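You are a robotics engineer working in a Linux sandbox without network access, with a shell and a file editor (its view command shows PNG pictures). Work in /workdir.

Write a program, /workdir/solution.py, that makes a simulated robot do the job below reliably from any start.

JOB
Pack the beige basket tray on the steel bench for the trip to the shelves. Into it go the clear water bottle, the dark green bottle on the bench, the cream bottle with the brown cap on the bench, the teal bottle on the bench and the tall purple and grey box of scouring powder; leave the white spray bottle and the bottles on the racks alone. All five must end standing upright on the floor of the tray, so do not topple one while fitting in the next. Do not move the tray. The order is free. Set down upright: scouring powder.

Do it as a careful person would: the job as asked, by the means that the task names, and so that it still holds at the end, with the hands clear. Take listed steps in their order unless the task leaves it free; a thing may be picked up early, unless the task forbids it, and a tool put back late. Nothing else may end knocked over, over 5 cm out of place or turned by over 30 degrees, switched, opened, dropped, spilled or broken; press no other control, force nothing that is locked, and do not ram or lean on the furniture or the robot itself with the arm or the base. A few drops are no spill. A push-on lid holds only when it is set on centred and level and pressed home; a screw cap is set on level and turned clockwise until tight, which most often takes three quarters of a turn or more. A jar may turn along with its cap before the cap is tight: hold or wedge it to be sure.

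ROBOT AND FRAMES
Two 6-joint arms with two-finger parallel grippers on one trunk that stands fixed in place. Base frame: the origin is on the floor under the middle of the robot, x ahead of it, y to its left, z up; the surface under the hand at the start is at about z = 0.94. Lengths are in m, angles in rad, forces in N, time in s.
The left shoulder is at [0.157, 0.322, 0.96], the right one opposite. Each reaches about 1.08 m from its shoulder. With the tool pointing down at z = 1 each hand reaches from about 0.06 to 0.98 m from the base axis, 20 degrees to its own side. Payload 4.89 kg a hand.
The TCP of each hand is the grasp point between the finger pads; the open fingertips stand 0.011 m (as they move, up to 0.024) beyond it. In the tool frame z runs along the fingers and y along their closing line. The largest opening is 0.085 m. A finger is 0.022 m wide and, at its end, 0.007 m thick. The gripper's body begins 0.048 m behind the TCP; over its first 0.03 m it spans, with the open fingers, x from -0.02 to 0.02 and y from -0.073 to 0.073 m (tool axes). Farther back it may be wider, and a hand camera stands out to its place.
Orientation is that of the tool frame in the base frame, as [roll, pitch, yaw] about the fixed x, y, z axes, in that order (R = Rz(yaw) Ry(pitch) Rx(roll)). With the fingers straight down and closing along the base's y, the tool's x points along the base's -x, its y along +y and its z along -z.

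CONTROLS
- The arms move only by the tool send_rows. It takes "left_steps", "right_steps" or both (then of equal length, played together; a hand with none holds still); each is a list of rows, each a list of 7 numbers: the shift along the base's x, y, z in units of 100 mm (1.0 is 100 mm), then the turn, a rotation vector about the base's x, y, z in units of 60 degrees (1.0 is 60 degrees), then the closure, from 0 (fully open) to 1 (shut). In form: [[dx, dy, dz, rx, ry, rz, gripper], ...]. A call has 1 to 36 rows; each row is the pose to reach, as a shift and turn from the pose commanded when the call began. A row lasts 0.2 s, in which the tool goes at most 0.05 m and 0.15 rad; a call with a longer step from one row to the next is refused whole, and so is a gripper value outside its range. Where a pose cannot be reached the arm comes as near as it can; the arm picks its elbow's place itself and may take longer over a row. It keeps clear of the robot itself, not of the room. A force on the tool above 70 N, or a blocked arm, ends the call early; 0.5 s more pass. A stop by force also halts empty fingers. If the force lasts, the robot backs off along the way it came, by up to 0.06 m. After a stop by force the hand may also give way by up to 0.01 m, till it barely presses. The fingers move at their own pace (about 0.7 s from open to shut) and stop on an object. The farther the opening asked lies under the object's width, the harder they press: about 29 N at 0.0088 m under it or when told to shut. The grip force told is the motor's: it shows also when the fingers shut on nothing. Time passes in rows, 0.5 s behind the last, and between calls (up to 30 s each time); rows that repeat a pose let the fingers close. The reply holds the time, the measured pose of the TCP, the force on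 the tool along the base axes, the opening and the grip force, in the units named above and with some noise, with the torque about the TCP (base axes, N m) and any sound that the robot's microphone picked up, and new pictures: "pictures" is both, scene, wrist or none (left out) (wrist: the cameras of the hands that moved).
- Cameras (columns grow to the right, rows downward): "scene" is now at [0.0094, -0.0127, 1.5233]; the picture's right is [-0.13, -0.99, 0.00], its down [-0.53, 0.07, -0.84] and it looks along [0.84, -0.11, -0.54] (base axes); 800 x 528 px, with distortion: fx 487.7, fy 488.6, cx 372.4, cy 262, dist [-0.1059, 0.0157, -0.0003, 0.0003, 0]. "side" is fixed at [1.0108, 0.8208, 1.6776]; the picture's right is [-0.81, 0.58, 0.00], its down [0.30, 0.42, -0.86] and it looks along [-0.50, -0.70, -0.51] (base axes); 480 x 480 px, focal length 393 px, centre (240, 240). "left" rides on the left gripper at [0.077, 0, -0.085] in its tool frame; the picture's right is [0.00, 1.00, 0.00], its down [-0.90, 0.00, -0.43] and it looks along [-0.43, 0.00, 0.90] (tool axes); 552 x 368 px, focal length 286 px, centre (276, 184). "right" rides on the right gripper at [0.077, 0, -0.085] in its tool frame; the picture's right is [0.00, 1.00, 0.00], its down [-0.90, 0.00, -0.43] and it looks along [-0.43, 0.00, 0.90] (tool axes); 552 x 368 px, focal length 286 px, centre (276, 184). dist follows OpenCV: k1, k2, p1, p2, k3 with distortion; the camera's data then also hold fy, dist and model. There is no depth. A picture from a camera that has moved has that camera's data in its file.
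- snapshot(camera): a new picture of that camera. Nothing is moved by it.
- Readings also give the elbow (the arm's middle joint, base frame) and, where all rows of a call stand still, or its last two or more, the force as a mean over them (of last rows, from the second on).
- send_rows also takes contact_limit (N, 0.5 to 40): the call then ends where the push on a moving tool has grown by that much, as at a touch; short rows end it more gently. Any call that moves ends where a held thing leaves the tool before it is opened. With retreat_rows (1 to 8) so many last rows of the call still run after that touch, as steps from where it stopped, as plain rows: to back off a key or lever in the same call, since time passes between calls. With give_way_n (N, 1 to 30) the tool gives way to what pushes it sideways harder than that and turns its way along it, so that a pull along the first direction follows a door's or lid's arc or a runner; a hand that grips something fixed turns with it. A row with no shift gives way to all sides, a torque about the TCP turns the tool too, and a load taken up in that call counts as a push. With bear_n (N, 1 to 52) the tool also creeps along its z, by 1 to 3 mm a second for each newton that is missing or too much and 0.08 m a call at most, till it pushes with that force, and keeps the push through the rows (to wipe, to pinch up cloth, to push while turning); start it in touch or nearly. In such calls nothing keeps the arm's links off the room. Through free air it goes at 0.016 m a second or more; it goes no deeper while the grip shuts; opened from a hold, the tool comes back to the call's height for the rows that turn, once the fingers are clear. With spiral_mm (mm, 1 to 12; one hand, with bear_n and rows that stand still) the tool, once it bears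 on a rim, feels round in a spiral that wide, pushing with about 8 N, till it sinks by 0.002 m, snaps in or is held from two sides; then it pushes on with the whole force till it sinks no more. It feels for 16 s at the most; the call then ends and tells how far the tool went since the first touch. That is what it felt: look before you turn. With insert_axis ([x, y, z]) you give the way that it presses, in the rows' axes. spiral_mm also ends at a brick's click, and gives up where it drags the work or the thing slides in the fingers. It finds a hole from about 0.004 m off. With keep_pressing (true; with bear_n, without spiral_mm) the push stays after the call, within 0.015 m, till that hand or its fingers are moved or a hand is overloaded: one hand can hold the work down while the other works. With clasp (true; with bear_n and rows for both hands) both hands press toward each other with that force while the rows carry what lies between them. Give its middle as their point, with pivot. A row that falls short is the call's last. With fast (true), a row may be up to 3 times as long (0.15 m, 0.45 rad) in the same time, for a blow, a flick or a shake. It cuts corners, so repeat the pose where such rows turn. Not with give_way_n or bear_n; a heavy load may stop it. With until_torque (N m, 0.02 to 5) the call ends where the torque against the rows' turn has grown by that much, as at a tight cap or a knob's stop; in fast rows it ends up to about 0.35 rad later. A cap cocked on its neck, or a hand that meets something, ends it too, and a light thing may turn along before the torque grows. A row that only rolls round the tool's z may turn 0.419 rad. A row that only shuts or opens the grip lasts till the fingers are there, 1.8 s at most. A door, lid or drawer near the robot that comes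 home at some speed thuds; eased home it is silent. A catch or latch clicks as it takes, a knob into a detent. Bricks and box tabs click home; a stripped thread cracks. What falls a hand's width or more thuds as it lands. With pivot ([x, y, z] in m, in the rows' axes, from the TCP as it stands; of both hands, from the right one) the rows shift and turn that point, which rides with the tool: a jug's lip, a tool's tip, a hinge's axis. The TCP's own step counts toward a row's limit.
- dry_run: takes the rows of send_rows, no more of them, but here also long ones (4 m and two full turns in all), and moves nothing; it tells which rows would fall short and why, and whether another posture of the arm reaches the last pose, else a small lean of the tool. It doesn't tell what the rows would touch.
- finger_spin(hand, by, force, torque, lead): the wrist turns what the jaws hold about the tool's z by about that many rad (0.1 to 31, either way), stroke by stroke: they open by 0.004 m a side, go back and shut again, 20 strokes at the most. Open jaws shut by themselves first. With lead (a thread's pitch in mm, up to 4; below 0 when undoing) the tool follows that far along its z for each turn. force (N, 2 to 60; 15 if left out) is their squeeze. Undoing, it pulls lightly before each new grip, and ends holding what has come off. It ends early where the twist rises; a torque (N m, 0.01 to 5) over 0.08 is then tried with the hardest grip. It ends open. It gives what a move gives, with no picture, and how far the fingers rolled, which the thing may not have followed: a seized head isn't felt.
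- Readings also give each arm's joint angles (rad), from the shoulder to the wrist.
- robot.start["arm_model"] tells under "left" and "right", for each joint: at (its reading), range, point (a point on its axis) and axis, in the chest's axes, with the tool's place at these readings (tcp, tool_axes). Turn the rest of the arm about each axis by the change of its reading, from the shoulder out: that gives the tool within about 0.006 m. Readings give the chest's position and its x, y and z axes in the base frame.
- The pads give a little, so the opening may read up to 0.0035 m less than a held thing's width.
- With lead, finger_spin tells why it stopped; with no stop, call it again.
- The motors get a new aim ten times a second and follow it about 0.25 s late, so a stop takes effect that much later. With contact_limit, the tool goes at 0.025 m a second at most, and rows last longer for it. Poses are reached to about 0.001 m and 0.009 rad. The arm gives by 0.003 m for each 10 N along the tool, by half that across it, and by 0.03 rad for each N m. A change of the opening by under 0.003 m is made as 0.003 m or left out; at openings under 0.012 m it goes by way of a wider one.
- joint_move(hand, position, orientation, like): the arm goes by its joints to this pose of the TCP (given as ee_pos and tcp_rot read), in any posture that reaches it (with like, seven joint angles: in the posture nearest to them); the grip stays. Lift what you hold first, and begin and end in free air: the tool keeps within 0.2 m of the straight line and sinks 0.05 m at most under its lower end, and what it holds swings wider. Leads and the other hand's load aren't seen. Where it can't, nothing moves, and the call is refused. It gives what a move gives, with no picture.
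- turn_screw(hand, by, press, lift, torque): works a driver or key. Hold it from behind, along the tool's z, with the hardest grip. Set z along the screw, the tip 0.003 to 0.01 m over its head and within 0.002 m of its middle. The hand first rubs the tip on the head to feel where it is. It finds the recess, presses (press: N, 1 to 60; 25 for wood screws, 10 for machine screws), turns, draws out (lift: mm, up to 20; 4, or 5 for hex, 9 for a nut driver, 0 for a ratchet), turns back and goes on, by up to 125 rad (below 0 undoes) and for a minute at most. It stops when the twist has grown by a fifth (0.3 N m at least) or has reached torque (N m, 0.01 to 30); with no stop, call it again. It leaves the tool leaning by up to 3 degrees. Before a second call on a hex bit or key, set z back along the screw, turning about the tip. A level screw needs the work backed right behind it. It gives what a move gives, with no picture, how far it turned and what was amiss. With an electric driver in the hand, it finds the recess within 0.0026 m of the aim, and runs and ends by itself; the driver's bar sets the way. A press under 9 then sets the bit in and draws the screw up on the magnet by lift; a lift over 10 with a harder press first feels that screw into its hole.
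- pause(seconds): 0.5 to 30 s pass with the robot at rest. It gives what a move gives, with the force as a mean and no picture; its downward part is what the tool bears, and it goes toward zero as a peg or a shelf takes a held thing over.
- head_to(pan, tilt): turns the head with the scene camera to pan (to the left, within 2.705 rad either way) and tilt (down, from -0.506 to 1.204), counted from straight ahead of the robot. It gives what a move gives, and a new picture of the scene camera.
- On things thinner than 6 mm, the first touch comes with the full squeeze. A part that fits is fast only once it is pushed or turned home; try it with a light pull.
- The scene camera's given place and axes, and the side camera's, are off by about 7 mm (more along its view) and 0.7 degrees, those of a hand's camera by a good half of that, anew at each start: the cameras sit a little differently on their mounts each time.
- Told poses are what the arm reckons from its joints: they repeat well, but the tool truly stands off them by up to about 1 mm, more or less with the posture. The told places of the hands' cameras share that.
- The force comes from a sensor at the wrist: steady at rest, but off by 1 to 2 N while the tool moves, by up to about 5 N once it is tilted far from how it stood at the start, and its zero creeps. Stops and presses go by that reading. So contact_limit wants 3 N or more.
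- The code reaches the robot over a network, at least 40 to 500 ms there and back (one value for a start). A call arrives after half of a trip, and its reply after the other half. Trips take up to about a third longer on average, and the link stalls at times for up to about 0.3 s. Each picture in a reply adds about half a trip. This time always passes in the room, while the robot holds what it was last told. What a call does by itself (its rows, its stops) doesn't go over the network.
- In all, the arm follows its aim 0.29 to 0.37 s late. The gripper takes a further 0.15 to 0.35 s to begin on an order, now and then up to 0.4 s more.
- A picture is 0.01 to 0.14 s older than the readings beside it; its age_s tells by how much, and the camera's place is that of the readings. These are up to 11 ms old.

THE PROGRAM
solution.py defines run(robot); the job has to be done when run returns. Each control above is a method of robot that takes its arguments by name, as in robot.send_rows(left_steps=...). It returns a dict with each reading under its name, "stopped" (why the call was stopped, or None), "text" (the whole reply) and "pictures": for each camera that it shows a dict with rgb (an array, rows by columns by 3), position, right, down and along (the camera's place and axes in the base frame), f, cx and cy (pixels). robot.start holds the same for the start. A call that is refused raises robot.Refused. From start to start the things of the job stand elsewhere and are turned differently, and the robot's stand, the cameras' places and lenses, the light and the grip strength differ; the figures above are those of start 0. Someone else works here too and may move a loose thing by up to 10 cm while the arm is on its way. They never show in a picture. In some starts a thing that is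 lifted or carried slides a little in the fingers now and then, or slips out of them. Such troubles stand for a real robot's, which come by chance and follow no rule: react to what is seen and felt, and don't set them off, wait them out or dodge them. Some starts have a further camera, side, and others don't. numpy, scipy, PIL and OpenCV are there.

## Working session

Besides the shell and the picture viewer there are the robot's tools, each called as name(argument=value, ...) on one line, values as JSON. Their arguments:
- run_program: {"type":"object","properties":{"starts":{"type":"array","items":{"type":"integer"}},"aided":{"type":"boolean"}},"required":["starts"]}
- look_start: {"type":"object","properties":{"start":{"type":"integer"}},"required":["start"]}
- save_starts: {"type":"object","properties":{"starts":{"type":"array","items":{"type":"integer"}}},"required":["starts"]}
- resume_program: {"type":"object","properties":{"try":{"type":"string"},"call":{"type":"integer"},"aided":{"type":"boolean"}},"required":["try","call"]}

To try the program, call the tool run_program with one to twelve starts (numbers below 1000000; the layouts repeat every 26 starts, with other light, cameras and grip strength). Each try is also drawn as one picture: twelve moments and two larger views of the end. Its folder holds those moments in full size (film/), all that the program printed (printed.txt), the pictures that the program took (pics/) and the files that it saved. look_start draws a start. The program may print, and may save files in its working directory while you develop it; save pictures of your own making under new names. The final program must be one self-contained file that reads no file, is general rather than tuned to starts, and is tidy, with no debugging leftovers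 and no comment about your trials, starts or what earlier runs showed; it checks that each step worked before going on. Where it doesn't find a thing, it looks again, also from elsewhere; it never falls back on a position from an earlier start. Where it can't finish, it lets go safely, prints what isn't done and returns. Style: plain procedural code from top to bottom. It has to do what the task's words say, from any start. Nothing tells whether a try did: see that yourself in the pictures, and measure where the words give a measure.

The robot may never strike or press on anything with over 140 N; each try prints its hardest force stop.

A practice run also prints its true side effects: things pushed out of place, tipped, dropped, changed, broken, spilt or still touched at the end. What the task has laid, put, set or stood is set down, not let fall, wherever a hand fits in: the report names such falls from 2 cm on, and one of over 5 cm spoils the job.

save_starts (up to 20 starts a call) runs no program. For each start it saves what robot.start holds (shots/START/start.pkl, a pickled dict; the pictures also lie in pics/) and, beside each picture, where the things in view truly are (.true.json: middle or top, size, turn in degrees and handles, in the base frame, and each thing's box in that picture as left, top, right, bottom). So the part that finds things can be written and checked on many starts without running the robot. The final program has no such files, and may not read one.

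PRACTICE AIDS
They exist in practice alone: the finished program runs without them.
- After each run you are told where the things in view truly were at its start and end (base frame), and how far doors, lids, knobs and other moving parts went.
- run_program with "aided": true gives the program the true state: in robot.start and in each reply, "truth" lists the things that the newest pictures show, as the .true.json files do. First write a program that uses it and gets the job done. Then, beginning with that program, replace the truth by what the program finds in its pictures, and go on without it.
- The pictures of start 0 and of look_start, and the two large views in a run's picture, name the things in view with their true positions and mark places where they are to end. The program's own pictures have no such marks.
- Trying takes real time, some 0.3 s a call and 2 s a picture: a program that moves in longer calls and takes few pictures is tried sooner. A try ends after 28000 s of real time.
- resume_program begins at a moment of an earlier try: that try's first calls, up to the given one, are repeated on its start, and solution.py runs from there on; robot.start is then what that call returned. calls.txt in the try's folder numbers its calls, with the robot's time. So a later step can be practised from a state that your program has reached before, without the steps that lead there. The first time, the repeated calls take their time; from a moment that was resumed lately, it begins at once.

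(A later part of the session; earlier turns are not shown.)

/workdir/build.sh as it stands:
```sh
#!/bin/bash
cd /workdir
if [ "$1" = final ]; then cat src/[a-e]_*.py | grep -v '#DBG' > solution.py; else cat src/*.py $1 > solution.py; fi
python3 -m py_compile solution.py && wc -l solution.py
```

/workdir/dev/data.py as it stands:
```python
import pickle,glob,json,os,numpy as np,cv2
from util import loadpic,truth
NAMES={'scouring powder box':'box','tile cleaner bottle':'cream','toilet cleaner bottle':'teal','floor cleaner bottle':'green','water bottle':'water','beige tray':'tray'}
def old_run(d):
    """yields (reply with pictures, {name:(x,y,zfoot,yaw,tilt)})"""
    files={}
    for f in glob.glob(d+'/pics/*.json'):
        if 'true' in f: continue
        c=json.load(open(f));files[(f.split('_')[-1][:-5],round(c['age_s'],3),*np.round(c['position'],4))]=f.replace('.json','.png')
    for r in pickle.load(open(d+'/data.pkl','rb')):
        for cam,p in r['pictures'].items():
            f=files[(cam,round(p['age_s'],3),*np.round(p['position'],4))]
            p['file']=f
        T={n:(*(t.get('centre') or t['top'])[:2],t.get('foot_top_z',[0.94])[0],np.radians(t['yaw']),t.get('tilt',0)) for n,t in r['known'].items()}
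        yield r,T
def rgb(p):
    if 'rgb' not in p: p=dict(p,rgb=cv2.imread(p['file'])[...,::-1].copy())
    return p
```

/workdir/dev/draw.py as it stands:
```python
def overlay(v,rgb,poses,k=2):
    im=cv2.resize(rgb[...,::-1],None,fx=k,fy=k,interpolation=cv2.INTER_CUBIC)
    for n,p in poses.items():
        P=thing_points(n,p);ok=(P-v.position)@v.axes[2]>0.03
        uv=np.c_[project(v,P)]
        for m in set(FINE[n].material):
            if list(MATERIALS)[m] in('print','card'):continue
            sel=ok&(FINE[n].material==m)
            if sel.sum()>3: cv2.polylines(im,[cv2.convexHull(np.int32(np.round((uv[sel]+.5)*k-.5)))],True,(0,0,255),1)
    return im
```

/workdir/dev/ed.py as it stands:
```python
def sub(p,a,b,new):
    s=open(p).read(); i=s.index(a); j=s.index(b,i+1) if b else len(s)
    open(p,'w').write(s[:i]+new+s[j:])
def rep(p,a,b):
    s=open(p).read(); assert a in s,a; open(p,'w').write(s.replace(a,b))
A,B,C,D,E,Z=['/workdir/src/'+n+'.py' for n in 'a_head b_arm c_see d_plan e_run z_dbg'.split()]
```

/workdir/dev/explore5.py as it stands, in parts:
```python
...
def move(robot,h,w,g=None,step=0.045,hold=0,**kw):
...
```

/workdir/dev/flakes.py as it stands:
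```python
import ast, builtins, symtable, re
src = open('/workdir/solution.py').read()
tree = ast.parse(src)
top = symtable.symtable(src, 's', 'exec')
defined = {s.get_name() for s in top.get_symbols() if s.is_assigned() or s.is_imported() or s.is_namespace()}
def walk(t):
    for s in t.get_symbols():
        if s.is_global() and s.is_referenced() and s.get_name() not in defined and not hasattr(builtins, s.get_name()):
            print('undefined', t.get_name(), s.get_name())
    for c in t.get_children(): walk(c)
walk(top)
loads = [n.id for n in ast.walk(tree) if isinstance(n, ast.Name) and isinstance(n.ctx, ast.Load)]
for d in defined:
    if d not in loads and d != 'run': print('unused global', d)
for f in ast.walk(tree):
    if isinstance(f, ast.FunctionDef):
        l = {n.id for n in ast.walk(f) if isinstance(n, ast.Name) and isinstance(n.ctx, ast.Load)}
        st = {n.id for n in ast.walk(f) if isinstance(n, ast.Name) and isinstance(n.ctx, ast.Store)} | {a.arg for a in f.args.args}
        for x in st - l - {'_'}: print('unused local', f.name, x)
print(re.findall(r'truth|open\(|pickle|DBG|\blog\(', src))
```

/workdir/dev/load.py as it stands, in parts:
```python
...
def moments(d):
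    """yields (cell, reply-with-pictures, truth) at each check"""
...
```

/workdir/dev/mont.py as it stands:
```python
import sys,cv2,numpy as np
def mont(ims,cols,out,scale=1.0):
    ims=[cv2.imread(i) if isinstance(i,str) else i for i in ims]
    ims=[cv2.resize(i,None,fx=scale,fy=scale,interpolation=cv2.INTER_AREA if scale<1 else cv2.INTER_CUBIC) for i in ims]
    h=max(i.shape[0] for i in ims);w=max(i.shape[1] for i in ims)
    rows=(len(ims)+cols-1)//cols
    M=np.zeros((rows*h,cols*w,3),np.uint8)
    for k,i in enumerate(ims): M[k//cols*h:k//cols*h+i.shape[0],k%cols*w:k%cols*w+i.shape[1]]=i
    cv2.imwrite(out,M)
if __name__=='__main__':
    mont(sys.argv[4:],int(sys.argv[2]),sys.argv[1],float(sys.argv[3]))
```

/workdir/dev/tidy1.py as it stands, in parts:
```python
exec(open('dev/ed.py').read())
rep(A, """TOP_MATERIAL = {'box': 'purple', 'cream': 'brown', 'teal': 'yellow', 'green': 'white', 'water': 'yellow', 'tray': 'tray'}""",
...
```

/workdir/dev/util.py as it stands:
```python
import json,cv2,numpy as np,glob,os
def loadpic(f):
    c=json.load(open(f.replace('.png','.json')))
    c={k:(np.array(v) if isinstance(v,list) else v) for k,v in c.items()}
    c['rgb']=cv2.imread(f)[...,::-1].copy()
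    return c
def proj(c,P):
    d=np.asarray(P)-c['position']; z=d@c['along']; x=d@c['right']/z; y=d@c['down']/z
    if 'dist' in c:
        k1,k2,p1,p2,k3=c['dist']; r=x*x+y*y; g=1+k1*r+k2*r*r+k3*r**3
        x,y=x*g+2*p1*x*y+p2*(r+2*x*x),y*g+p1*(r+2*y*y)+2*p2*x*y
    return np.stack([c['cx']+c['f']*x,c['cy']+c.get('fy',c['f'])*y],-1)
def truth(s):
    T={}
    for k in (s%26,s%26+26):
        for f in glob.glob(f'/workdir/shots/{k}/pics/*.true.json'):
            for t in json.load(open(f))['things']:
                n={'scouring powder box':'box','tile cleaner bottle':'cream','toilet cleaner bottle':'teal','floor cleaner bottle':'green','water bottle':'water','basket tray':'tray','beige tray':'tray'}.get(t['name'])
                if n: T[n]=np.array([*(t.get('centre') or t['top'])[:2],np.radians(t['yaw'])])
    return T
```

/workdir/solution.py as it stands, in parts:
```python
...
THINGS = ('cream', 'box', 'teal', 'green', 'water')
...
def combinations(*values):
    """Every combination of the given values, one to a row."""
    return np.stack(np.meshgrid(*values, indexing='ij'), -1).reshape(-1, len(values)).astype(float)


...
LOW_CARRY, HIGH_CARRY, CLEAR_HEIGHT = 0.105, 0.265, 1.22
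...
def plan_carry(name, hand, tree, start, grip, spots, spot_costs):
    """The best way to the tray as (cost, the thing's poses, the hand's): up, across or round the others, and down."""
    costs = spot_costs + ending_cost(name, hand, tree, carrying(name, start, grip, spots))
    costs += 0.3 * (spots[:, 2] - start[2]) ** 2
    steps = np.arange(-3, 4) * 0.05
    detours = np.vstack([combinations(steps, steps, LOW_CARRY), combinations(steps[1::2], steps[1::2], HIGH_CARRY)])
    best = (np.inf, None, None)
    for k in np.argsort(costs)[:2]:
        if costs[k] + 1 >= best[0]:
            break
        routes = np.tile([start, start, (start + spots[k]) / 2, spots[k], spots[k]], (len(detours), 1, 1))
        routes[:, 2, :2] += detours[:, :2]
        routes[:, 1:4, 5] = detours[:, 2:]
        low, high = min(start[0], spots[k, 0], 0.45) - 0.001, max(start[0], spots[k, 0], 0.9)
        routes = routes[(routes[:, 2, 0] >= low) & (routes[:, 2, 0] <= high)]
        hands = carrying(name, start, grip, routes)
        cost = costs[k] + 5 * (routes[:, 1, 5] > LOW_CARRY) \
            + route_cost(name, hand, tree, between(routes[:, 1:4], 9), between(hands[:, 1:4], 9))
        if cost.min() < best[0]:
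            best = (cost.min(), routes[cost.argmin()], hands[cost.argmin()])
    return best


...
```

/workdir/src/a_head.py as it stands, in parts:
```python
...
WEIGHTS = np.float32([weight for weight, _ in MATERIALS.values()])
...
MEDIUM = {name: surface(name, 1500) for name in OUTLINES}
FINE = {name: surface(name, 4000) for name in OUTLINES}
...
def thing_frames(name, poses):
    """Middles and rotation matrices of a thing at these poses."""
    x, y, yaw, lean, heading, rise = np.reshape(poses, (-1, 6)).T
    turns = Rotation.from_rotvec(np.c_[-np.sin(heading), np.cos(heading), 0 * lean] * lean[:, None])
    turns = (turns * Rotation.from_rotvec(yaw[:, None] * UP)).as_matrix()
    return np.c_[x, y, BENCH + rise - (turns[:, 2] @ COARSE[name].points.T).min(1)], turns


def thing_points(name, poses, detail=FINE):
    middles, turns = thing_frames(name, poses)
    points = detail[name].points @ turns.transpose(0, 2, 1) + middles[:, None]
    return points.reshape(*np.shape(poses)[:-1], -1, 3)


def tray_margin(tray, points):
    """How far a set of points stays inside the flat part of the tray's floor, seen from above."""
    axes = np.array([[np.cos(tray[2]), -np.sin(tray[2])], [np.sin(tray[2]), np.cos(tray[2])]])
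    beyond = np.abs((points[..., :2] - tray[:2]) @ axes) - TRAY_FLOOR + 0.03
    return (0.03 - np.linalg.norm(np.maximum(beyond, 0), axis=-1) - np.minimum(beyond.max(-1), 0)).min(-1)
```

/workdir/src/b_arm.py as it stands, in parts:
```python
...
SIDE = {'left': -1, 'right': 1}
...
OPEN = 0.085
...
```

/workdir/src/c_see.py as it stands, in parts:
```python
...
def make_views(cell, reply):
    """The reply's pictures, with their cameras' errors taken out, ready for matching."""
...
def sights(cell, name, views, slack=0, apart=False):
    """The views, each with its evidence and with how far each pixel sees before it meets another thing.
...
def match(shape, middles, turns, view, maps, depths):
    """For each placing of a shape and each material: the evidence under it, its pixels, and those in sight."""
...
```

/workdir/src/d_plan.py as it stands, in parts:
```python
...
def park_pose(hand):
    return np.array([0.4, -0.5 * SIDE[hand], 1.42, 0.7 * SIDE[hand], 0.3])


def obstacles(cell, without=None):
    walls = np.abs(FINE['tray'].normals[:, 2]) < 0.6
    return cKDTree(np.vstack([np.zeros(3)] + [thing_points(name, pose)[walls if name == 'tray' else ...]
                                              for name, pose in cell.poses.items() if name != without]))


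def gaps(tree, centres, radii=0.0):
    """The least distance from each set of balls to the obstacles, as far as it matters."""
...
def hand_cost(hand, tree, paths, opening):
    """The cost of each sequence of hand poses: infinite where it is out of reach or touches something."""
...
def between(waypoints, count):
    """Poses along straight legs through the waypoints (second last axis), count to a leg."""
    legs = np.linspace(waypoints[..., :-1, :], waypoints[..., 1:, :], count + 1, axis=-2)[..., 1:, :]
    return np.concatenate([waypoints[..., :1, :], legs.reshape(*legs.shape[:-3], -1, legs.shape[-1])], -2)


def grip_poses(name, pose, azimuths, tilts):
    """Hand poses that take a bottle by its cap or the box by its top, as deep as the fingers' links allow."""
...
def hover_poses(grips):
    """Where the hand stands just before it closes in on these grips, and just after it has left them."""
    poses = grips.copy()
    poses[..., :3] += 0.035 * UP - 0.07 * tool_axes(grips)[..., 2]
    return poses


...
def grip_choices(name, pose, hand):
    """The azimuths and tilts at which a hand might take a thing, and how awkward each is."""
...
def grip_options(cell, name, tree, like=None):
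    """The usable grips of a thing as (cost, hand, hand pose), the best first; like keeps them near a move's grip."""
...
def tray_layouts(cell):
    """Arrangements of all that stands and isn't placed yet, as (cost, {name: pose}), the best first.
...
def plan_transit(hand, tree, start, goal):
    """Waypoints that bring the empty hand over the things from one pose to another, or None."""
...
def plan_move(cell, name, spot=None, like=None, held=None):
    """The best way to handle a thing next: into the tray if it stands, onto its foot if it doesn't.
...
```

```bash
cd /workdir && cat dev/lib.py dev/pics.py; cat dev/t_why.py; for r in 026_start230 020_start222; do awk '/^MOVE box/{n++} /^MOVE [ctgw]/{if(n)n++} n==1' runs/$r/log.txt | cut -c1-160 | head -22; done
```

```text
import sys,glob; sys.path.insert(0,'/workdir/dev')
exec(''.join(open(f).read() for f in sorted(glob.glob('/workdir/src/*.py'))))
from data import old_run,rgb
from mont import mont
import time,pickle
exec(open('/workdir/dev/load.py').read());exec(open('/workdir/dev/draw.py').read())
import sys,glob,cv2,pickle,json; sys.path.insert(0,'dev')
from mont import mont
ims=[]
for f in sys.argv[2:]:
    im=cv2.resize(cv2.imread(f),(552,368)); cv2.putText(im,f.split('/')[-1],(5,20),0,.6,(0,255,255),2); ims.append(im)
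mont(ims,int(sys.argv[1]),'dev/m.png')
exec(open('dev/lib.py').read())
d=sys.argv[1]
for r in pickle.load(open(d+'/data.pkl','rb')):
    if 'cell' in r and any(p[3]>0 for p in r['cell']['poses'].values()): break
cell=SimpleNamespace(poses=r['cell']['poses'],failures=[],placed=set())
n=[n for n,p in cell.poses.items() if p[3]>0][0];pose=cell.poses[n];tree=obstacles(cell,n)
print(n,pose.round(2))
for hand in SIDE:
    az,ti,c=grip_choices(n,pose,hand);g=grip_poses(n,pose,az,ti)
    for k in np.where(np.isfinite(c))[0]:
        P=between(np.stack([hover_poses(g[k:k+1]),g[k:k+1]],1),4)
        j=arm_posture(hand,P)[0];ce,ra=robot_balls(hand,P,grip_opening(n,pose))
        print(hand,g[k].round(2),'jointbad',np.where(((j<JOINT_LOW)|(j>JOINT_HIGH)).any((0,1)))[0],j[0,-1].round(2),'gap',gaps(tree,ce,ra).min().round(3),'bench',((ce[...,2]-ra).min()-BENCH).round(3))
for c,hand,g in grip_options(cell,n,tree): print(round(c,1),hand,g.round(2),plan_raise(n,hand,tree,cell.poses[n],g,cell.poses['tray'])[0])
c,hand,grip=grip_options(cell,n,tree)[0];start=pose;name=n
ahead = np.array([np.cos(start[4]), np.sin(start[4])])
along, aside, turn = combinations(np.arange(-0.15, 0.14, 0.035), (-0.06, 0, 0.06), np.arange(-3, 4) * 0.45).T
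ends = np.c_[start[:2] + along[:, None] * ahead + aside[:, None] * (-ahead[1], ahead[0]), start[2] + turn, 0 * turn, start[4] + turn, 0 * turn]
H=carrying(name,start,grip,ends);P=between(np.stack([H,hover_poses(H)],1),3)
j=arm_posture(hand,P)[0];ce,ra=robot_balls(hand,P,OPEN)
for k in range(0,len(H),9): print(H[k].round(2),np.where(((j[k]<JOINT_LOW)|(j[k]>JOINT_HIGH)).any(0))[0],j[k,-1].round(2),gaps(tree,ce[k],ra).min().round(3),((ce[k][...,2]-ra).min()-BENCH).round(3))
print({k:v[:2].round(2) for k,v in cell.poses.items()})
MOVE box left c4.4 [0.874 0.28  1.117 0.053 0.3  ] [0.66  0.071 1.782 0.    0.    0.003] 0.3
    t=99.7 left n=16 [0.854 0.279 1.218] [ 0  0  0  2 -3] w=0.085 F=[-1.0, 0.6, -0.8] 
  look ['left', 'scene'] tray q0.64/0.88 cream q0.74/1.00 box q0.78/1.00 teal q0.74/0.96 green q0.80/1.00 water q0.67/0.42
    shown box q0.82/1.00 top 0.96
   refit box [ 1.  2. 22.  0.  0.  0.]
    t=103.8 left n=3 [0.856 0.281 1.219] [ 0  0  0 -1 -3] w=0.085 F=[-1.8, 0.4, -1.1] 
    t=109.3 left n=23 [0.876 0.282 1.116] [ 0  0  0 -1 -3] w=0.085 F=[-1.2, 0.0, -0.1] 
  at grip [ 0 0.93029 ]
    t=111.8 left n=0 [0.876 0.283 1.117]  w=0.0753 F=[-1.3, -1.4, -0.9] 
    t=115.5 left n=13 [0.876 0.282 1.221] [ 0  0 -1 -1  0] w=0.0749 F=[-1.1, -0.4, -9.0] 
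  look ['left', 'scene'] tray q0.62/0.88 cream q0.74/1.00 teal q0.75/0.96 green q0.80/1.00 water q0.60/0.04
    t=121.9 left n=18 [0.658 0.071 1.222] [ 0  0  1 -2  4] w=0.0749 F=[-1.1, 0.5, -8.2] 
  look ['left', 'scene'] tray q0.67/0.81 cream q0.66/1.00 teal q0.74/0.96 green q0.80/1.00 water q0.46/1.00
    t=128.5 left n=25 [0.658 0.071 1.148] [-1  0 38 -2  6] w=0.0749 F=[-0.3, 0.5, -6.0] STOP stopped in row 19 (left hand): the force on the tool changed by as 
    t=129.8 left n=10 [0.658 0.071 1.148] [ 0  0 38 -2  4] w=0.0749 F=[-1.2, 0.9, -5.5] STOP stopped in row 3 (left hand): the force on the tool changed by as m
  handled box True
    t=131.9 left n=0 [0.659 0.071 1.148]  w=0.085 F=[-0.8, 0.4, -0.7] 
    t=135.0 left n=11 [0.638 0.066 1.249] [ 0 -1  0  0  0] w=0.085 F=[-1.1, 0.2, -1.1] 
    t=139.2 left n=16 [0.4  0.5  1.42] [ 0  0  0  4 -4] w=0.085 F=[-0.3, -0.1, -1.3] 
  look ['scene', 'left', 'right'] tray q0.53/0.73 cream q0.61/1.00 box q0.75/1.00 teal q0.79/0.96 green q0.77/1.00 water q0.65/1.00
MOVE box left c4.9 [0.755 0.475 1.107 0.23  0.   ] [0.657 0.073 1.105 0.    0.    0.003] 0.0
    t=106.7 left n=13 [0.756 0.475 1.211] [ 1  0 -1 -3 -5] w=0.0847 F=[-0.6, 0.2, 0.5] 
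  look ['left', 'scene'] tray q0.86/0.88 cream q0.71/1.00 box q0.83/1.00 teal q0.79/0.46 green q0.80/1.00 water q0.77/1.00
    shown box q0.87/1.00 top 0.96
   refit box [ 1.  1. 16.  0.  0.  0.]
    t=112.0 left n=3 [0.756 0.476 1.213] [ 0  0  1 -1  5] w=0.0847 F=[0.2, 0.2, -0.3] 
    t=117.9 left n=24 [0.756 0.476 1.107] [ 0  0  0 -1 -5] w=0.0847 F=[0.2, 0.0, 0.3] 
  at grip [ 0 0.94161576 ]
    t=121.0 left n=0 [0.756 0.476 1.108]  w=0.0768 F=[1.8, -1.5, 2.7] 
    t=124.7 left n=13 [0.756 0.477 1.211] [ 0  0 -1  7  0] w=0.0748 F=[0.4, 0.4, -8.3] 
  look ['left', 'scene'] tray q0.86/0.88 cream q0.71/1.00 teal q0.78/0.46 green q0.80/1.00 water q0.77/1.00
    t=133.2 left n=23 [0.657 0.072 1.212] [ 0 -1  0 -2  2] w=0.0748 F=[0.0, 0.7, -7.8] 
  look ['left', 'scene'] tray q0.61/0.81 cream q0.67/1.00 teal q0.78/0.46 green q0.77/1.00 water q0.73/0.38
    t=141.3 left n=25 [0.657 0.074 1.122] [-1  1 22 -2 -2] w=0.0748 F=[0.3, 0.3, -3.1] STOP stopped in row 22 (left hand): the force on the tool changed by as m
    t=142.9 left n=7 [0.657 0.074 1.122] [-1  1 22 -2 -2] w=0.0748 F=[0.1, -0.2, -5.0] STOP stopped in row 3 (left hand): the force on the tool changed by as mu
  handled box True
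    t=145.2 left n=0 [0.657 0.074 1.122]  w=0.0851 F=[0.6, 0.0, -0.1] 
    t=148.5 left n=11 [0.656 0.074 1.227] [-1  0  0  0  0] w=0.0851 F=[0.3, 0.1, -0.6] 
    t=152.9 left n=16 [0.401 0.5   1.42 ] [ 1  0  0 -5  0] w=0.0851 F=[-0.1, -0.8, 0.1] 
  look ['scene', 'left', 'right'] tray q0.84/0.71 cream q0.61/1.00 box q0.72/1.00 teal q0.80/0.94 green q0.78/1.00 water q0.80/1.00
```

```bash
cd /workdir && cat dev/load.py dev/draw.py; ls runs/026_start233/pics | head -60 | tr '\n' ' '
```

```text
import pickle,glob,json
def fake_reply():
    r={}
    for h in SIDE:
        p=park_pose(h);r[h+'_ee_pos']=p[:3];r[h+'_tcp_rot']=Rotation.from_matrix(tool_axes(p)).as_euler('xyz');r[h+'_width']=0.085
    return r
def moments(d):
    """yields (cell, reply-with-pictures, truth) at each check"""
    files={}
    for f in sorted(glob.glob(d+'/pics/*.json')):
        if 'true' in f: continue
        c=json.load(open(f));files.setdefault((f.split('_')[-1][:-5],round(c['age_s'],3),*np.round(c['position'],4)),[]).append(f.replace('.json','.png'))
    pics={};state=None;first=None
    for r in pickle.load(open(d+'/data.pkl','rb')):
        if 'cell' in r:
            cell=SimpleNamespace(**r['cell']);cell.failures=[];cell.lost=set();cell.placed=set();cell.dropped=set()
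            cell.reply=state or fake_reply()
            if pics: last=pics
            reply={**cell.reply,'pictures':{c:rgb(p) for c,p in last.items()}}
            if first is None: first=SimpleNamespace(poses=dict(cell.poses),views=make_views(cell,reply))
            cell.first=first
            yield cell,reply,r['known'];pics={}
        else:
            if r.get('state'): state=r['state'];pics={} if r.get('first') else pics
            for cam,p in r['pictures'].items():
                p['file']=files[(cam,round(p['age_s'],3),*np.round(p['position'],4))].pop(0);pics[cam]=p
def true_pose(n,t):
    c=(t.get('centre') or t['top']);return np.array([c[0],c[1],np.radians(t['yaw']),0,0,0])
def overlay(v,rgb,poses,k=2):
    im=cv2.resize(rgb[...,::-1],None,fx=k,fy=k,interpolation=cv2.INTER_CUBIC)
    for n,p in poses.items():
        P=thing_points(n,p);ok=(P-v.position)@v.axes[2]>0.03
        uv=np.c_[project(v,P)]
        for m in set(FINE[n].material):
            if list(MATERIALS)[m] in('print','card'):continue
            sel=ok&(FINE[n].material==m)
            if sel.sum()>3: cv2.polylines(im,[cv2.convexHull(np.int32(np.round((uv[sel]+.5)*k-.5)))],True,(0,0,255),1)
    return im
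000_left.json 000_left.png 000_right.json 000_right.png 000_scene.json 000_scene.png 000_side.json 000_side.png 004_scene.json 004_scene.png 005_scene.json 005_scene.png 006_left.json 006_left.png 007_right.json 007_right.png 010_left.json 010_left.png 011_scene.json 011_scene.png 013_left.json 013_left.png 014_scene.json 014_scene.png 018_left.json 018_left.png 022_left.json 022_left.png 023_scene.json 023_scene.png 026_left.json 026_left.png 027_scene.json 027_scene.png 034_scene.json 034_scene.png 035_left.json 035_left.png 036_right.json 036_right.png 039_left.json 039_left.png 040_scene.json 040_scene.png 044_left.json 044_left.png 048_left.json 048_left.png 049_scene.json 049_scene.png 051_left.json 051_left.png 052_scene.json 052_scene.png 057_left.json 057_left.png 058_scene.json 058_scene.png 060_left.json 060_left.png 
```

```bash
cd /workdir && P=runs/026_start233/pics; python3 dev/pics.py 3 $P/044_left.png $P/048_left.png $P/051_left.png $P/049_scene.png $P/052_scene.png $P/057_left.png
```

```text
(no output)
```

View /workdir/dev/m.png

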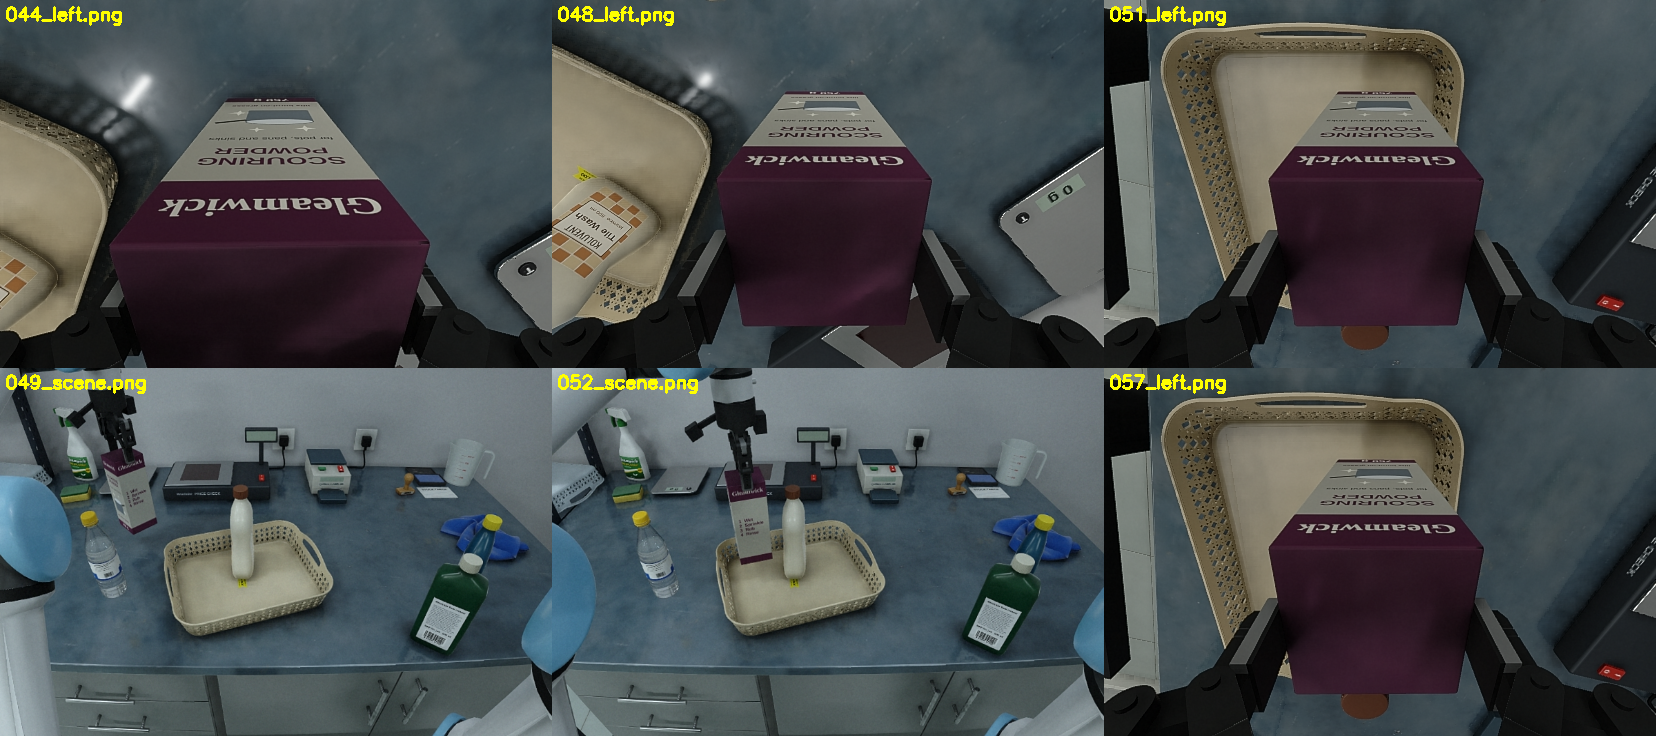

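```bash
cd /workdir && cat > dev/t_sag.py <<'EOF'
exec(open('dev/lib.py').read())
def sag(cell, name, views):
    drops = np.arange(-0.01, 0.05, 0.002)
    frames = thing_frames(name, cell.poses[name] - drops[:, None] * (0, 0, 0, 0, 0, 1))
    s = sum(match(FINE[name], *frames, *sight)[0] @ WEIGHTS for sight in sights(cell, name, views))
    return round(drops[s.argmax()] * 1000)
for d in sorted(sum((glob.glob(f'runs/{r}_*') for r in sys.argv[1:]), [])):
    if not glob.glob(d + '/data.pkl'): continue
    out = []
    for cell, reply, known in moments(d):
        n = cell.held
        if n and cell.poses.get(n) is not None:
            views = make_views(cell, reply)
            out.append(f"{n[0]}{sag(cell, n, views)}/{sag(cell, n, [v for v in views if v.camera != 'scene'])}")
    print(d[5:], ' '.join(out), flush=True)
EOF
export OMP_NUM_THREADS=1 OPENBLAS_NUM_THREADS=1; (python3 dev/t_sag.py 026 > dev/o1.txt 2>&1 & python3 dev/t_sag.py 020 018 > dev/o2.txt 2>&1; wait); cat dev/o1.txt dev/o2.txt
```

```text
026_start224 c2/2 c4/4 b6/6 b2/6 t0/0 t0/0 g2/2 g0/0 w2/2 w0/0
026_start225 c2/2 c2/2 b-10/-10 b-10/-10 t2/0 t0/0 g-2/-2 g0/0 w0/0 w0/0
026_start226 c0/2 c0/0 b16/16 b14/14 t0/0 t0/0 g0/0 g0/0 w2/2 w0/0
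026_start227 c2/2 c2/2 b12/14 b6/18 t0/0 t0/0 g0/0 g2/2 w0/0 w0/0
026_start228 c0/0 c0/0 b4/4 b2/2 t2/2 t0/0 g0/0 g0/0 w2/2 w0/0
026_start229 c0/0 c0/0 b0/0 b0/0 t0/0 t0/0 g-2/-2 g0/0 w0/0 w0/0
026_start230 c2/2 c0/0 b28/28 b28/28 t0/0 t-2/-2 g0/0 g0/0 w0/0 w0/0
026_start231 c2/2 c2/2 b0/-2 b-2/-2 t0/0 t0/0 g0/0 g0/0 w0/0 w0/0
026_start232 c0/0 c-2/-2 b8/14 b10/10 t0/0 t0/0 g-2/-2 g0/0 w0/0 w0/0
026_start233 c0/0 c-2/-2 b38/38 b36/36 b38/38 b38/38 b38/38 b38/38 b38/38 b38/38 b38/38 b38/38 b38/38 b38/38 b12/16 b16/16 t0/0 t-2/-2 g-2/-2 g0/0 w2/2 w2/2
026_start234 c4/4 c0/0 b4/4 b4/4 t0/0 t-2/-2 g2/2 g0/0 w0/0 w0/0
026_start235 c0/0 c0/0 b12/12 b12/14 t0/0 t0/0 g0/0 g0/0 w0/0 w0/0
018_start200 c2/2 c0/0 b8/8 b16/16 t0/0 t0/0 g-2/-2 g-2/-2 w0/0 w0/0
018_start202 c0/0 c2/2 b4/4 b4/4 t0/0 t0/0 w0/0 w0/0
018_start203 c0/0 c0/0 b2/2 b0/0 t0/0 t0/0 g-2/-2 g-4/-4 w2/2 w0/0
018_start204 c2/2 c0/0 b0/0 b4/4 t0/0 t0/0 g0/0 g0/0 w0/0 w0/0
018_start205 c2/2 c4/4 b0/0 b0/0 t2/2 t2/2 g-2/-2 g0/0 w-2/-2 w0/0
018_start207 c0/0 c0/0 b14/14 b2/2 t2/2 t0/0 g0/0 g2/2 w0/0 w0/0
018_start208 c0/0 c-2/-2 b2/2 b0/0 t0/0 t0/0 g2/2 g0/0 w0/0 w-2/-2
018_start209 c0/0 c0/0 b18/18 b10/16 t0/0 t0/0 g-4/-4 g-2/-2 w2/2 w2/2
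018_start210 c2/2 c0/0 b6/6 b18/18 b12/16 t0/0 t0/0 g0/0 g-2/-2 w2/2 w0/0
018_start211 c0/0 c0/0 b0/0 b0/0 t0/0 t-2/-2 g0/0 g-2/-2 w0/0 w0/0
020_start212 c0/0 c2/2 b-2/-2 b-2/-2 t2/2 t2/2 g0/0 g0/0 w0/0 w0/0
020_start213 c0/0 c0/0 b0/0 b-2/-2 t2/2 t2/2 g0/0 g0/0 w-2/-2 w0/0
020_start214 c-2/-2 c-4/-4 b0/0 t0/0 t0/0 g-2/-2 g-2/-2 w-2/-2 w0/0
020_start215 b6/8 b10/10 c0/0 c0/0 t2/2 t0/0 g0/0 g0/0 w0/0 w0/0
020_start216 c0/0 c0/0 b14/14 b12/16 t0/0 t0/0 g0/0 g2/2 w0/0 w-2/-2
020_start217 c4/4 c8/8 b-2/-2 b4/4 t2/2 t2/2 g6/6 g6/6 w2/2 w4/4
020_start218 c0/0 c0/0 b2/2 b2/2 t0/0 t0/0 g-2/-2 g0/0 w0/0 w0/0
020_start219 c-2/-2 c-2/-2 b14/14 b18/18 t2/2 t0/0 g0/0 g0/0 w0/0 w0/0
020_start220 c2/2 c2/2 b2/2 b0/0 t2/2 t0/0 g2/2 g0/2 w0/0 w0/0
020_start221 c0/0 c0/0 b16/16 b18/18 t2/2 t0/0 g0/2 g0/0 w0/0 w0/0
020_start222 c0/0 c2/2 b14/14 b16/16 t0/0 t0/0 g-2/-2 g-2/-2 w2/2 w2/2
020_start223 c2/2 c2/2 b8/8 b8/8 t0/0 t0/0 g2/2 g0/0 w0/0 w0/0
```

```bash
cd /workdir && grep -n "LOW_CARRY\|HIGH_CARRY\|0\.035" src/*.py dev/t_plan.py dev/t_rand.py dev/t_fall.py dev/h_*.py | cut -c1-170; cat dev/t_plan.py; cat dev/t_rand.py
```

```text
src/c_see.py:307:    return np.r_[np.cross((0, 0.035, 0.105), turn), turn]
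src/d_plan.py:7:LOW_CARRY, HIGH_CARRY, CLEAR_HEIGHT = 0.105, 0.265, 1.22
src/d_plan.py:74:    poses[..., :3] += 0.035 * UP - 0.07 * tool_axes(grips)[..., 2]
src/d_plan.py:125:            lifts = between(np.stack([grips, grips + (0, 0, LOW_CARRY, 0, 0)], 1), 3)
src/d_plan.py:218:    detours = np.vstack([combinations(steps, steps, LOW_CARRY), combinations(steps[1::2], steps[1::2], HIGH_CARRY)])
src/d_plan.py:229:        cost = costs[k] + 5 * (routes[:, 1, 5] > LOW_CARRY) \
src/d_plan.py:325:        along, azimuths, tilts = combinations((-0.035, -0.01, 0.015), azimuth, np.arange(-3, 4) * 0.2).T
src/e_run.py:203:            return above < 0.035
exec(open('dev/lib.py').read())
from util import truth
ims=[]
def draw(cell,plans):
    im=np.full((300,400,3),255,'u1');px=lambda p:np.int32(np.c_[200-p[...,1]*280,330-p[...,0]*280])
    col={'box':(160,0,160),'cream':(60,120,200),'teal':(160,140,0),'green':(0,120,0),'water':(255,80,0),'tray':(0,0,0)}
    for n,p in cell.poses.items(): cv2.polylines(im,[cv2.convexHull(px(thing_points(n,p)))],True,col[n],1)
    for k,p in enumerate(plans):
        cv2.fillConvexPoly(im,cv2.convexHull(px(thing_points(p.name,p.path[0]))),col[p.name])
        cv2.polylines(im,[px(p.path)],False,col[p.name],3 if p.path[1,5]>0.2 else 1)
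        cv2.putText(im,f'{k}{p.hand[0]} t{p.hands[0][4]:.1f} c{p.cost:.0f}',tuple(px(p.path[0][None])[0]+[-30,-14]),0,0.35,(0,0,0))
    return im
for s in map(int,sys.argv[1:]):
    cell=SimpleNamespace(poses={n:np.r_[t,0,0,0] for n,t in truth(s).items()},failures=[],placed=set())
    if s>=26:
        while True:
            n=RANDOM.choice(THINGS);old=cell.poses[n].copy();a=RANDOM.uniform(0,7);cell.poses[n][:3]+=[.1*np.cos(a),.1*np.sin(a),RANDOM.normal()]
            if gaps(obstacles(cell,n),thing_points(n,cell.poses[n]))>0.01 and 0.4<cell.poses[n][0]<1.02: break
            cell.poses[n]=old
    t0=time.time();plans=[];txt=''
    while True:
        todo=[n for n in THINGS if not is_packed(cell,n)]
        if not todo: break
        P=plan_packing(cell)
        if not P: txt+=' FAIL '+str(todo);break
        p=P[0]
        tr=plan_transit(p.hand,obstacles(cell),park_pose(p.hand),hover_poses(p.hands[0]))
        end=p.path[-1];g=gaps(obstacles(cell,p.name),thing_points(p.name,end));m=tray_margin(cell.poses['tray'],thing_points(p.name,end))
        cell.poses[p.name]=end;plans.append(p)
        cell.placed.add(p.name);tr2=plan_transit(p.hand,obstacles(cell),hover_poses(p.hands[-1]),park_pose(p.hand))
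        txt+=f" {p.name[:2]}{p.hand[0].upper()} c{p.cost:.0f} g{g*1000:.0f} m{m*1000:.0f}{' HI' if p.path[1,5]>.2 else ''}{' NOTR' if tr is None or tr2 is None else ''} |"
    print(s,f'{time.time()-t0:.0f}s',txt,flush=True);ims.append(draw(cell,plans))
mont(ims,4,'dev/m.png')
exec(open('dev/lib.py').read())
from util import truth
T=[truth(s) for s in range(26)]
if len(sys.argv)==1:
    for n in T[0]: v=np.array([t[n] for t in T]);print(n,v.min(0).round(2),v.max(0).round(2))
    sys.exit()
for s in range(int(sys.argv[1]),int(sys.argv[2])):
    rng=np.random.default_rng(s);cell=SimpleNamespace(poses={},failures=[],placed=set())
    while len(cell.poses)<6:
        cell.poses={}
        for n in ('tray',)+THINGS:
            v=np.array([t[n] for t in T])
            for _ in range(30):
                p=np.r_[rng.uniform(v.min(0)[:2]-0.01,v.max(0)[:2]+0.02),rng.uniform(0,7),0,0,0]
                P=thing_points(n,p,MEDIUM)
                if n=='tray' and P[:,0].min()>0.35 or n!='tray' and gaps(obstacles(cell),P)>0.025 and tray_margin(cell.poses['tray'],p[None,None,:])<0: cell.poses[n]=p;break
            else: break
    t0=time.time();txt='';P=plan_packing(cell)
    for p in P:
        cell.poses[p.name]=p.path[-1];tr2=plan_transit(p.hand,obstacles(cell),hover_poses(p.hands[-1]),park_pose(p.hand))
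        txt+=f" {p.name[:2]}{p.hand[0].upper()}{p.cost:.0f}{'HI' if p.path[1,5]>.2 else ''}{'NOTR' if tr2 is None else ''}"
    if len(P)<5 or 'NOTR' in txt or max(p.cost for p in P)>10: print(s,f'{time.time()-t0:.0f}s',txt,'FAIL' if len(P)<5 else '',{n:p[:3].round(2).tolist() for n,p in cell.poses.items() if n not in [m.name for m in P]},flush=True)
print('done')
```

```bash
cd /workdir && cat > dev/ed2.py <<'EOF'
exec(open('dev/ed.py').read())
rep(D, """LOW_CARRY, HIGH_CARRY, CLEAR_HEIGHT = 0.105, 0.265, 1.22
""", """# How far a thing can slide down in the fingers and still be held; it is carried that much above the tray or the others.
SLIDE = {name: 0.042 if name == 'box' else 0.025 for name in THINGS}
OVER_TRAY, OVER_THINGS, CLEAR_HEIGHT = 0.08, 0.24, 1.22
""")
rep(D, "grips + (0, 0, LOW_CARRY, 0, 0)", "grips + (0, 0, OVER_TRAY + SLIDE[name], 0, 0)")
rep(D, """    detours = np.vstack([combinations(steps, steps, LOW_CARRY), combinations(steps[1::2], steps[1::2], HIGH_CARRY)])
""", """    low, high = OVER_TRAY + SLIDE[name], OVER_THINGS + SLIDE[name]
    detours = np.vstack([combinations(steps, steps, low), combinations(steps[1::2], steps[1::2], high)])
""")
rep(D, """        low, high = min(start[0], spots[k, 0], 0.45) - 0.001, max(start[0], spots[k, 0], 0.9)
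        routes = routes[(routes[:, 2, 0] >= low) & (routes[:, 2, 0] <= high)]
""", """        nearest, farthest = min(start[0], spots[k, 0], 0.45) - 0.001, max(start[0], spots[k, 0], 0.9)
        routes = routes[(routes[:, 2, 0] >= nearest) & (routes[:, 2, 0] <= farthest)]
""")
rep(D, "5 * (routes[:, 1, 5] > LOW_CARRY)", "5 * (routes[:, 1, 5] > low)")
rep(E, "return above < 0.035", "return above < SLIDE[move.name] + 0.008")
EOF
python3 dev/ed2.py && ./build.sh final && awk 'length > 120 {print FNR": "$0}' solution.py; python3 dev/flakes.py
export OMP_NUM_THREADS=1 OPENBLAS_NUM_THREADS=1; (python3 dev/t_rand.py 0 60 > dev/o1.txt 2>&1 & python3 dev/t_rand.py 60 120 > dev/o2.txt 2>&1; wait); cat dev/o1.txt dev/o2.txt
```

```text
1222 solution.py
unused global _
['log(']
44 15s  boL5 teR1 grR2 waL1 FAIL {'tray': [0.76, -0.13, 6.0], 'cream': [0.92, 0.18, 2.88]}
53 19s  boL5 teR1 grR2 waL2 FAIL {'tray': [0.75, -0.15, 4.67], 'cream': [0.96, 0.07, 6.99]}
done
82 16s  boL2 teR4 waL1 grL10 crR5  {'tray': [0.77, 0.1, 1.52]}
99 13s  boL1 teR1 grR1 waL1 FAIL {'tray': [0.63, 0.0, 3.58], 'cream': [1.0, 0.03, 3.98]}
102 22s  boL3 teR3 grR2 waL1 FAIL {'tray': [0.56, 0.05, 3.25], 'cream': [0.98, 0.01, 6.95]}
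106 16s  crL3 boR5 teR3 grR3 waR15  {'tray': [0.76, -0.18, 0.86]}
done
```

```bash
cd /workdir && cat > dev/t_rand1.py <<'EOF'
exec(open('dev/lib.py').read())
from util import truth
T=[truth(s) for s in range(26)]
for n in T[0]: v=np.array([t[n] for t in T]);print(n,v.min(0).round(2),v.max(0).round(2))
def make(s):
    rng=np.random.default_rng(s);cell=SimpleNamespace(poses={},failures=[],placed=set())
    while len(cell.poses)<6:
        cell.poses={}
        for n in ('tray',)+THINGS:
            v=np.array([t[n] for t in T])
            for _ in range(30):
                p=np.r_[rng.uniform(v.min(0)[:2]-0.01,v.max(0)[:2]+0.02),rng.uniform(0,7),0,0,0]
                P=thing_points(n,p,MEDIUM)
                if n=='tray' and P[:,0].min()>0.35 or n!='tray' and gaps(obstacles(cell),P)>0.025 and tray_margin(cell.poses['tray'],p[None,None,:])<0: cell.poses[n]=p;break
            else: break
    return cell
for s in map(int,sys.argv[1:]):
    cell=make(s); print(s,{n:p[:3].round(2).tolist() for n,p in cell.poses.items()})
    tree=obstacles(cell,'cream')
    for c,h,g in grip_options(cell,'cream',tree)[:4]: print('  ',round(c,1),h,g.round(2), plan_transit(h,tree,park_pose(h),hover_poses(g)) is not None)
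    for c,l in tray_layouts(cell)[:3]: print('  lay',round(c,1),l['cream'].round(2),plan_move(cell,'cream',l['cream']).cost)
    for h in SIDE:
        az,ti,c=grip_choices('cream',cell.poses['cream'],h);g=grip_poses('cream',cell.poses['cream'],az,ti)
        e=cKDTree(np.zeros((1,3)))
        for nm,P in (('approach',between(np.stack([hover_poses(g),g],1),4)),('lift',between(np.stack([g,g+(0,0,.105,0,0)],1),3))):
            print('  ',h,nm,np.isfinite(hand_cost(h,e,P,OPEN)).sum(),np.isfinite(hand_cost(h,tree,P,OPEN)).sum())
EOF
export OMP_NUM_THREADS=1; python3 dev/t_rand1.py 44 53 99 102
```

```text
box [ 0.53  0.18 -2.98] [0.95 0.48 2.29]
tray [ 0.49 -0.18 -3.05] [0.75 0.14 3.11]
cream [ 0.78 -0.23 -2.97] [0.99 0.18 3.14]
teal [ 0.47 -0.6  -2.97] [ 0.92 -0.2   2.76]
green [ 0.42 -0.57 -2.98] [ 0.73 -0.27  2.91]
water [ 0.41  0.11 -3.05] [0.74 0.5  3.12]
44 {'tray': [0.76, -0.13, 6.0], 'cream': [0.92, 0.18, 2.88], 'box': [0.94, 0.47, 5.01], 'teal': [0.47, -0.27, 6.31], 'green': [0.59, -0.51, 1.27], 'water': [0.7, 0.14, 3.82]}
   0.3 left [ 0.91  0.18  1.16 -0.27  0.6 ] True
   0.3 left [ 0.91  0.18  1.16 -0.27  0.7 ] True
   0.4 left [ 0.91  0.18  1.16 -0.02  0.7 ] True
   0.4 left [ 0.91  0.18  1.16 -0.02  0.6 ] True
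  lay 10.9 [ 0.74 -0.18  1.24] 7.0527283207658495
  lay 13.0 [ 0.75 -0.1   1.09] 6.181247034344441
  lay 13.3 [ 0.87 -0.12  1.28] inf
   left approach 59 53
   left lift 51 45
   right approach 8 0
   right lift 0 0
53 {'tray': [0.75, -0.15, 4.67], 'cream': [0.96, 0.07, 6.99], 'box': [0.87, 0.27, 2.11], 'teal': [0.5, -0.27, 2.62], 'green': [0.44, -0.57, 4.82], 'water': [0.72, 0.44, 3.52]}
   0.9 left [ 0.96  0.07  1.16 -0.37  0.9 ] True
   1.0 left [ 0.96  0.07  1.16 -0.12  0.9 ] True
   1.0 left [ 0.96  0.07  1.16 -0.37  1.  ] True
   1.1 left [ 0.96  0.07  1.16 -0.12  1.  ] True
  lay 15.1 [ 0.81 -0.23  1.27] inf
  lay 15.1 [ 0.82 -0.23  1.28] inf
  lay 15.1 [ 0.82 -0.23  1.29] inf
   left approach 41 37
   left lift 24 20
   right approach 17 0
   right lift 4 0
99 {'tray': [0.63, 0.0, 3.58], 'cream': [1.0, 0.03, 3.98], 'box': [0.65, 0.35, 3.27], 'teal': [0.75, -0.21, 1.72], 'green': [0.51, -0.45, 1.89], 'water': [0.52, 0.5, 2.65]}
   3.2 left [ 0.99  0.03  1.16 -0.14  1.2 ] True
   5.8 left [ 0.99  0.03  1.16 -0.14  1.3 ] True
  lay 7.1 [ 0.74 -0.   -0.68] inf
  lay 7.6 [ 0.74 -0.01 -0.5 ] inf
  lay 7.6 [ 0.73 -0.01 -0.44] inf
   left approach 22 14
   left lift 6 2
   right approach 9 0
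   right lift 0 0
102 {'tray': [0.56, 0.05, 3.25], 'cream': [0.98, 0.01, 6.95], 'box': [0.87, 0.35, 6.47], 'teal': [0.94, -0.22, 1.14], 'green': [0.61, -0.34, 6.43], 'water': [0.45, 0.36, 0.38]}
   1.9 right [0.97 0.01 1.16 0.19 1.2 ] True
   2.2 right [0.97 0.01 1.16 0.19 1.3 ] True
   5.1 left [ 0.97  0.01  1.16 -0.17  1.2 ] True
   5.3 left [ 0.97  0.01  1.16 -0.42  1.1 ] True
  lay 10.8 [0.66 0.   1.05] 4.603957199497507
  lay 10.8 [0.67 0.04 1.65] inf
  lay 10.8 [0.67 0.04 1.66] inf
   left approach 23 12
   left lift 9 4
   right approach 22 13
   right lift 6 4
```

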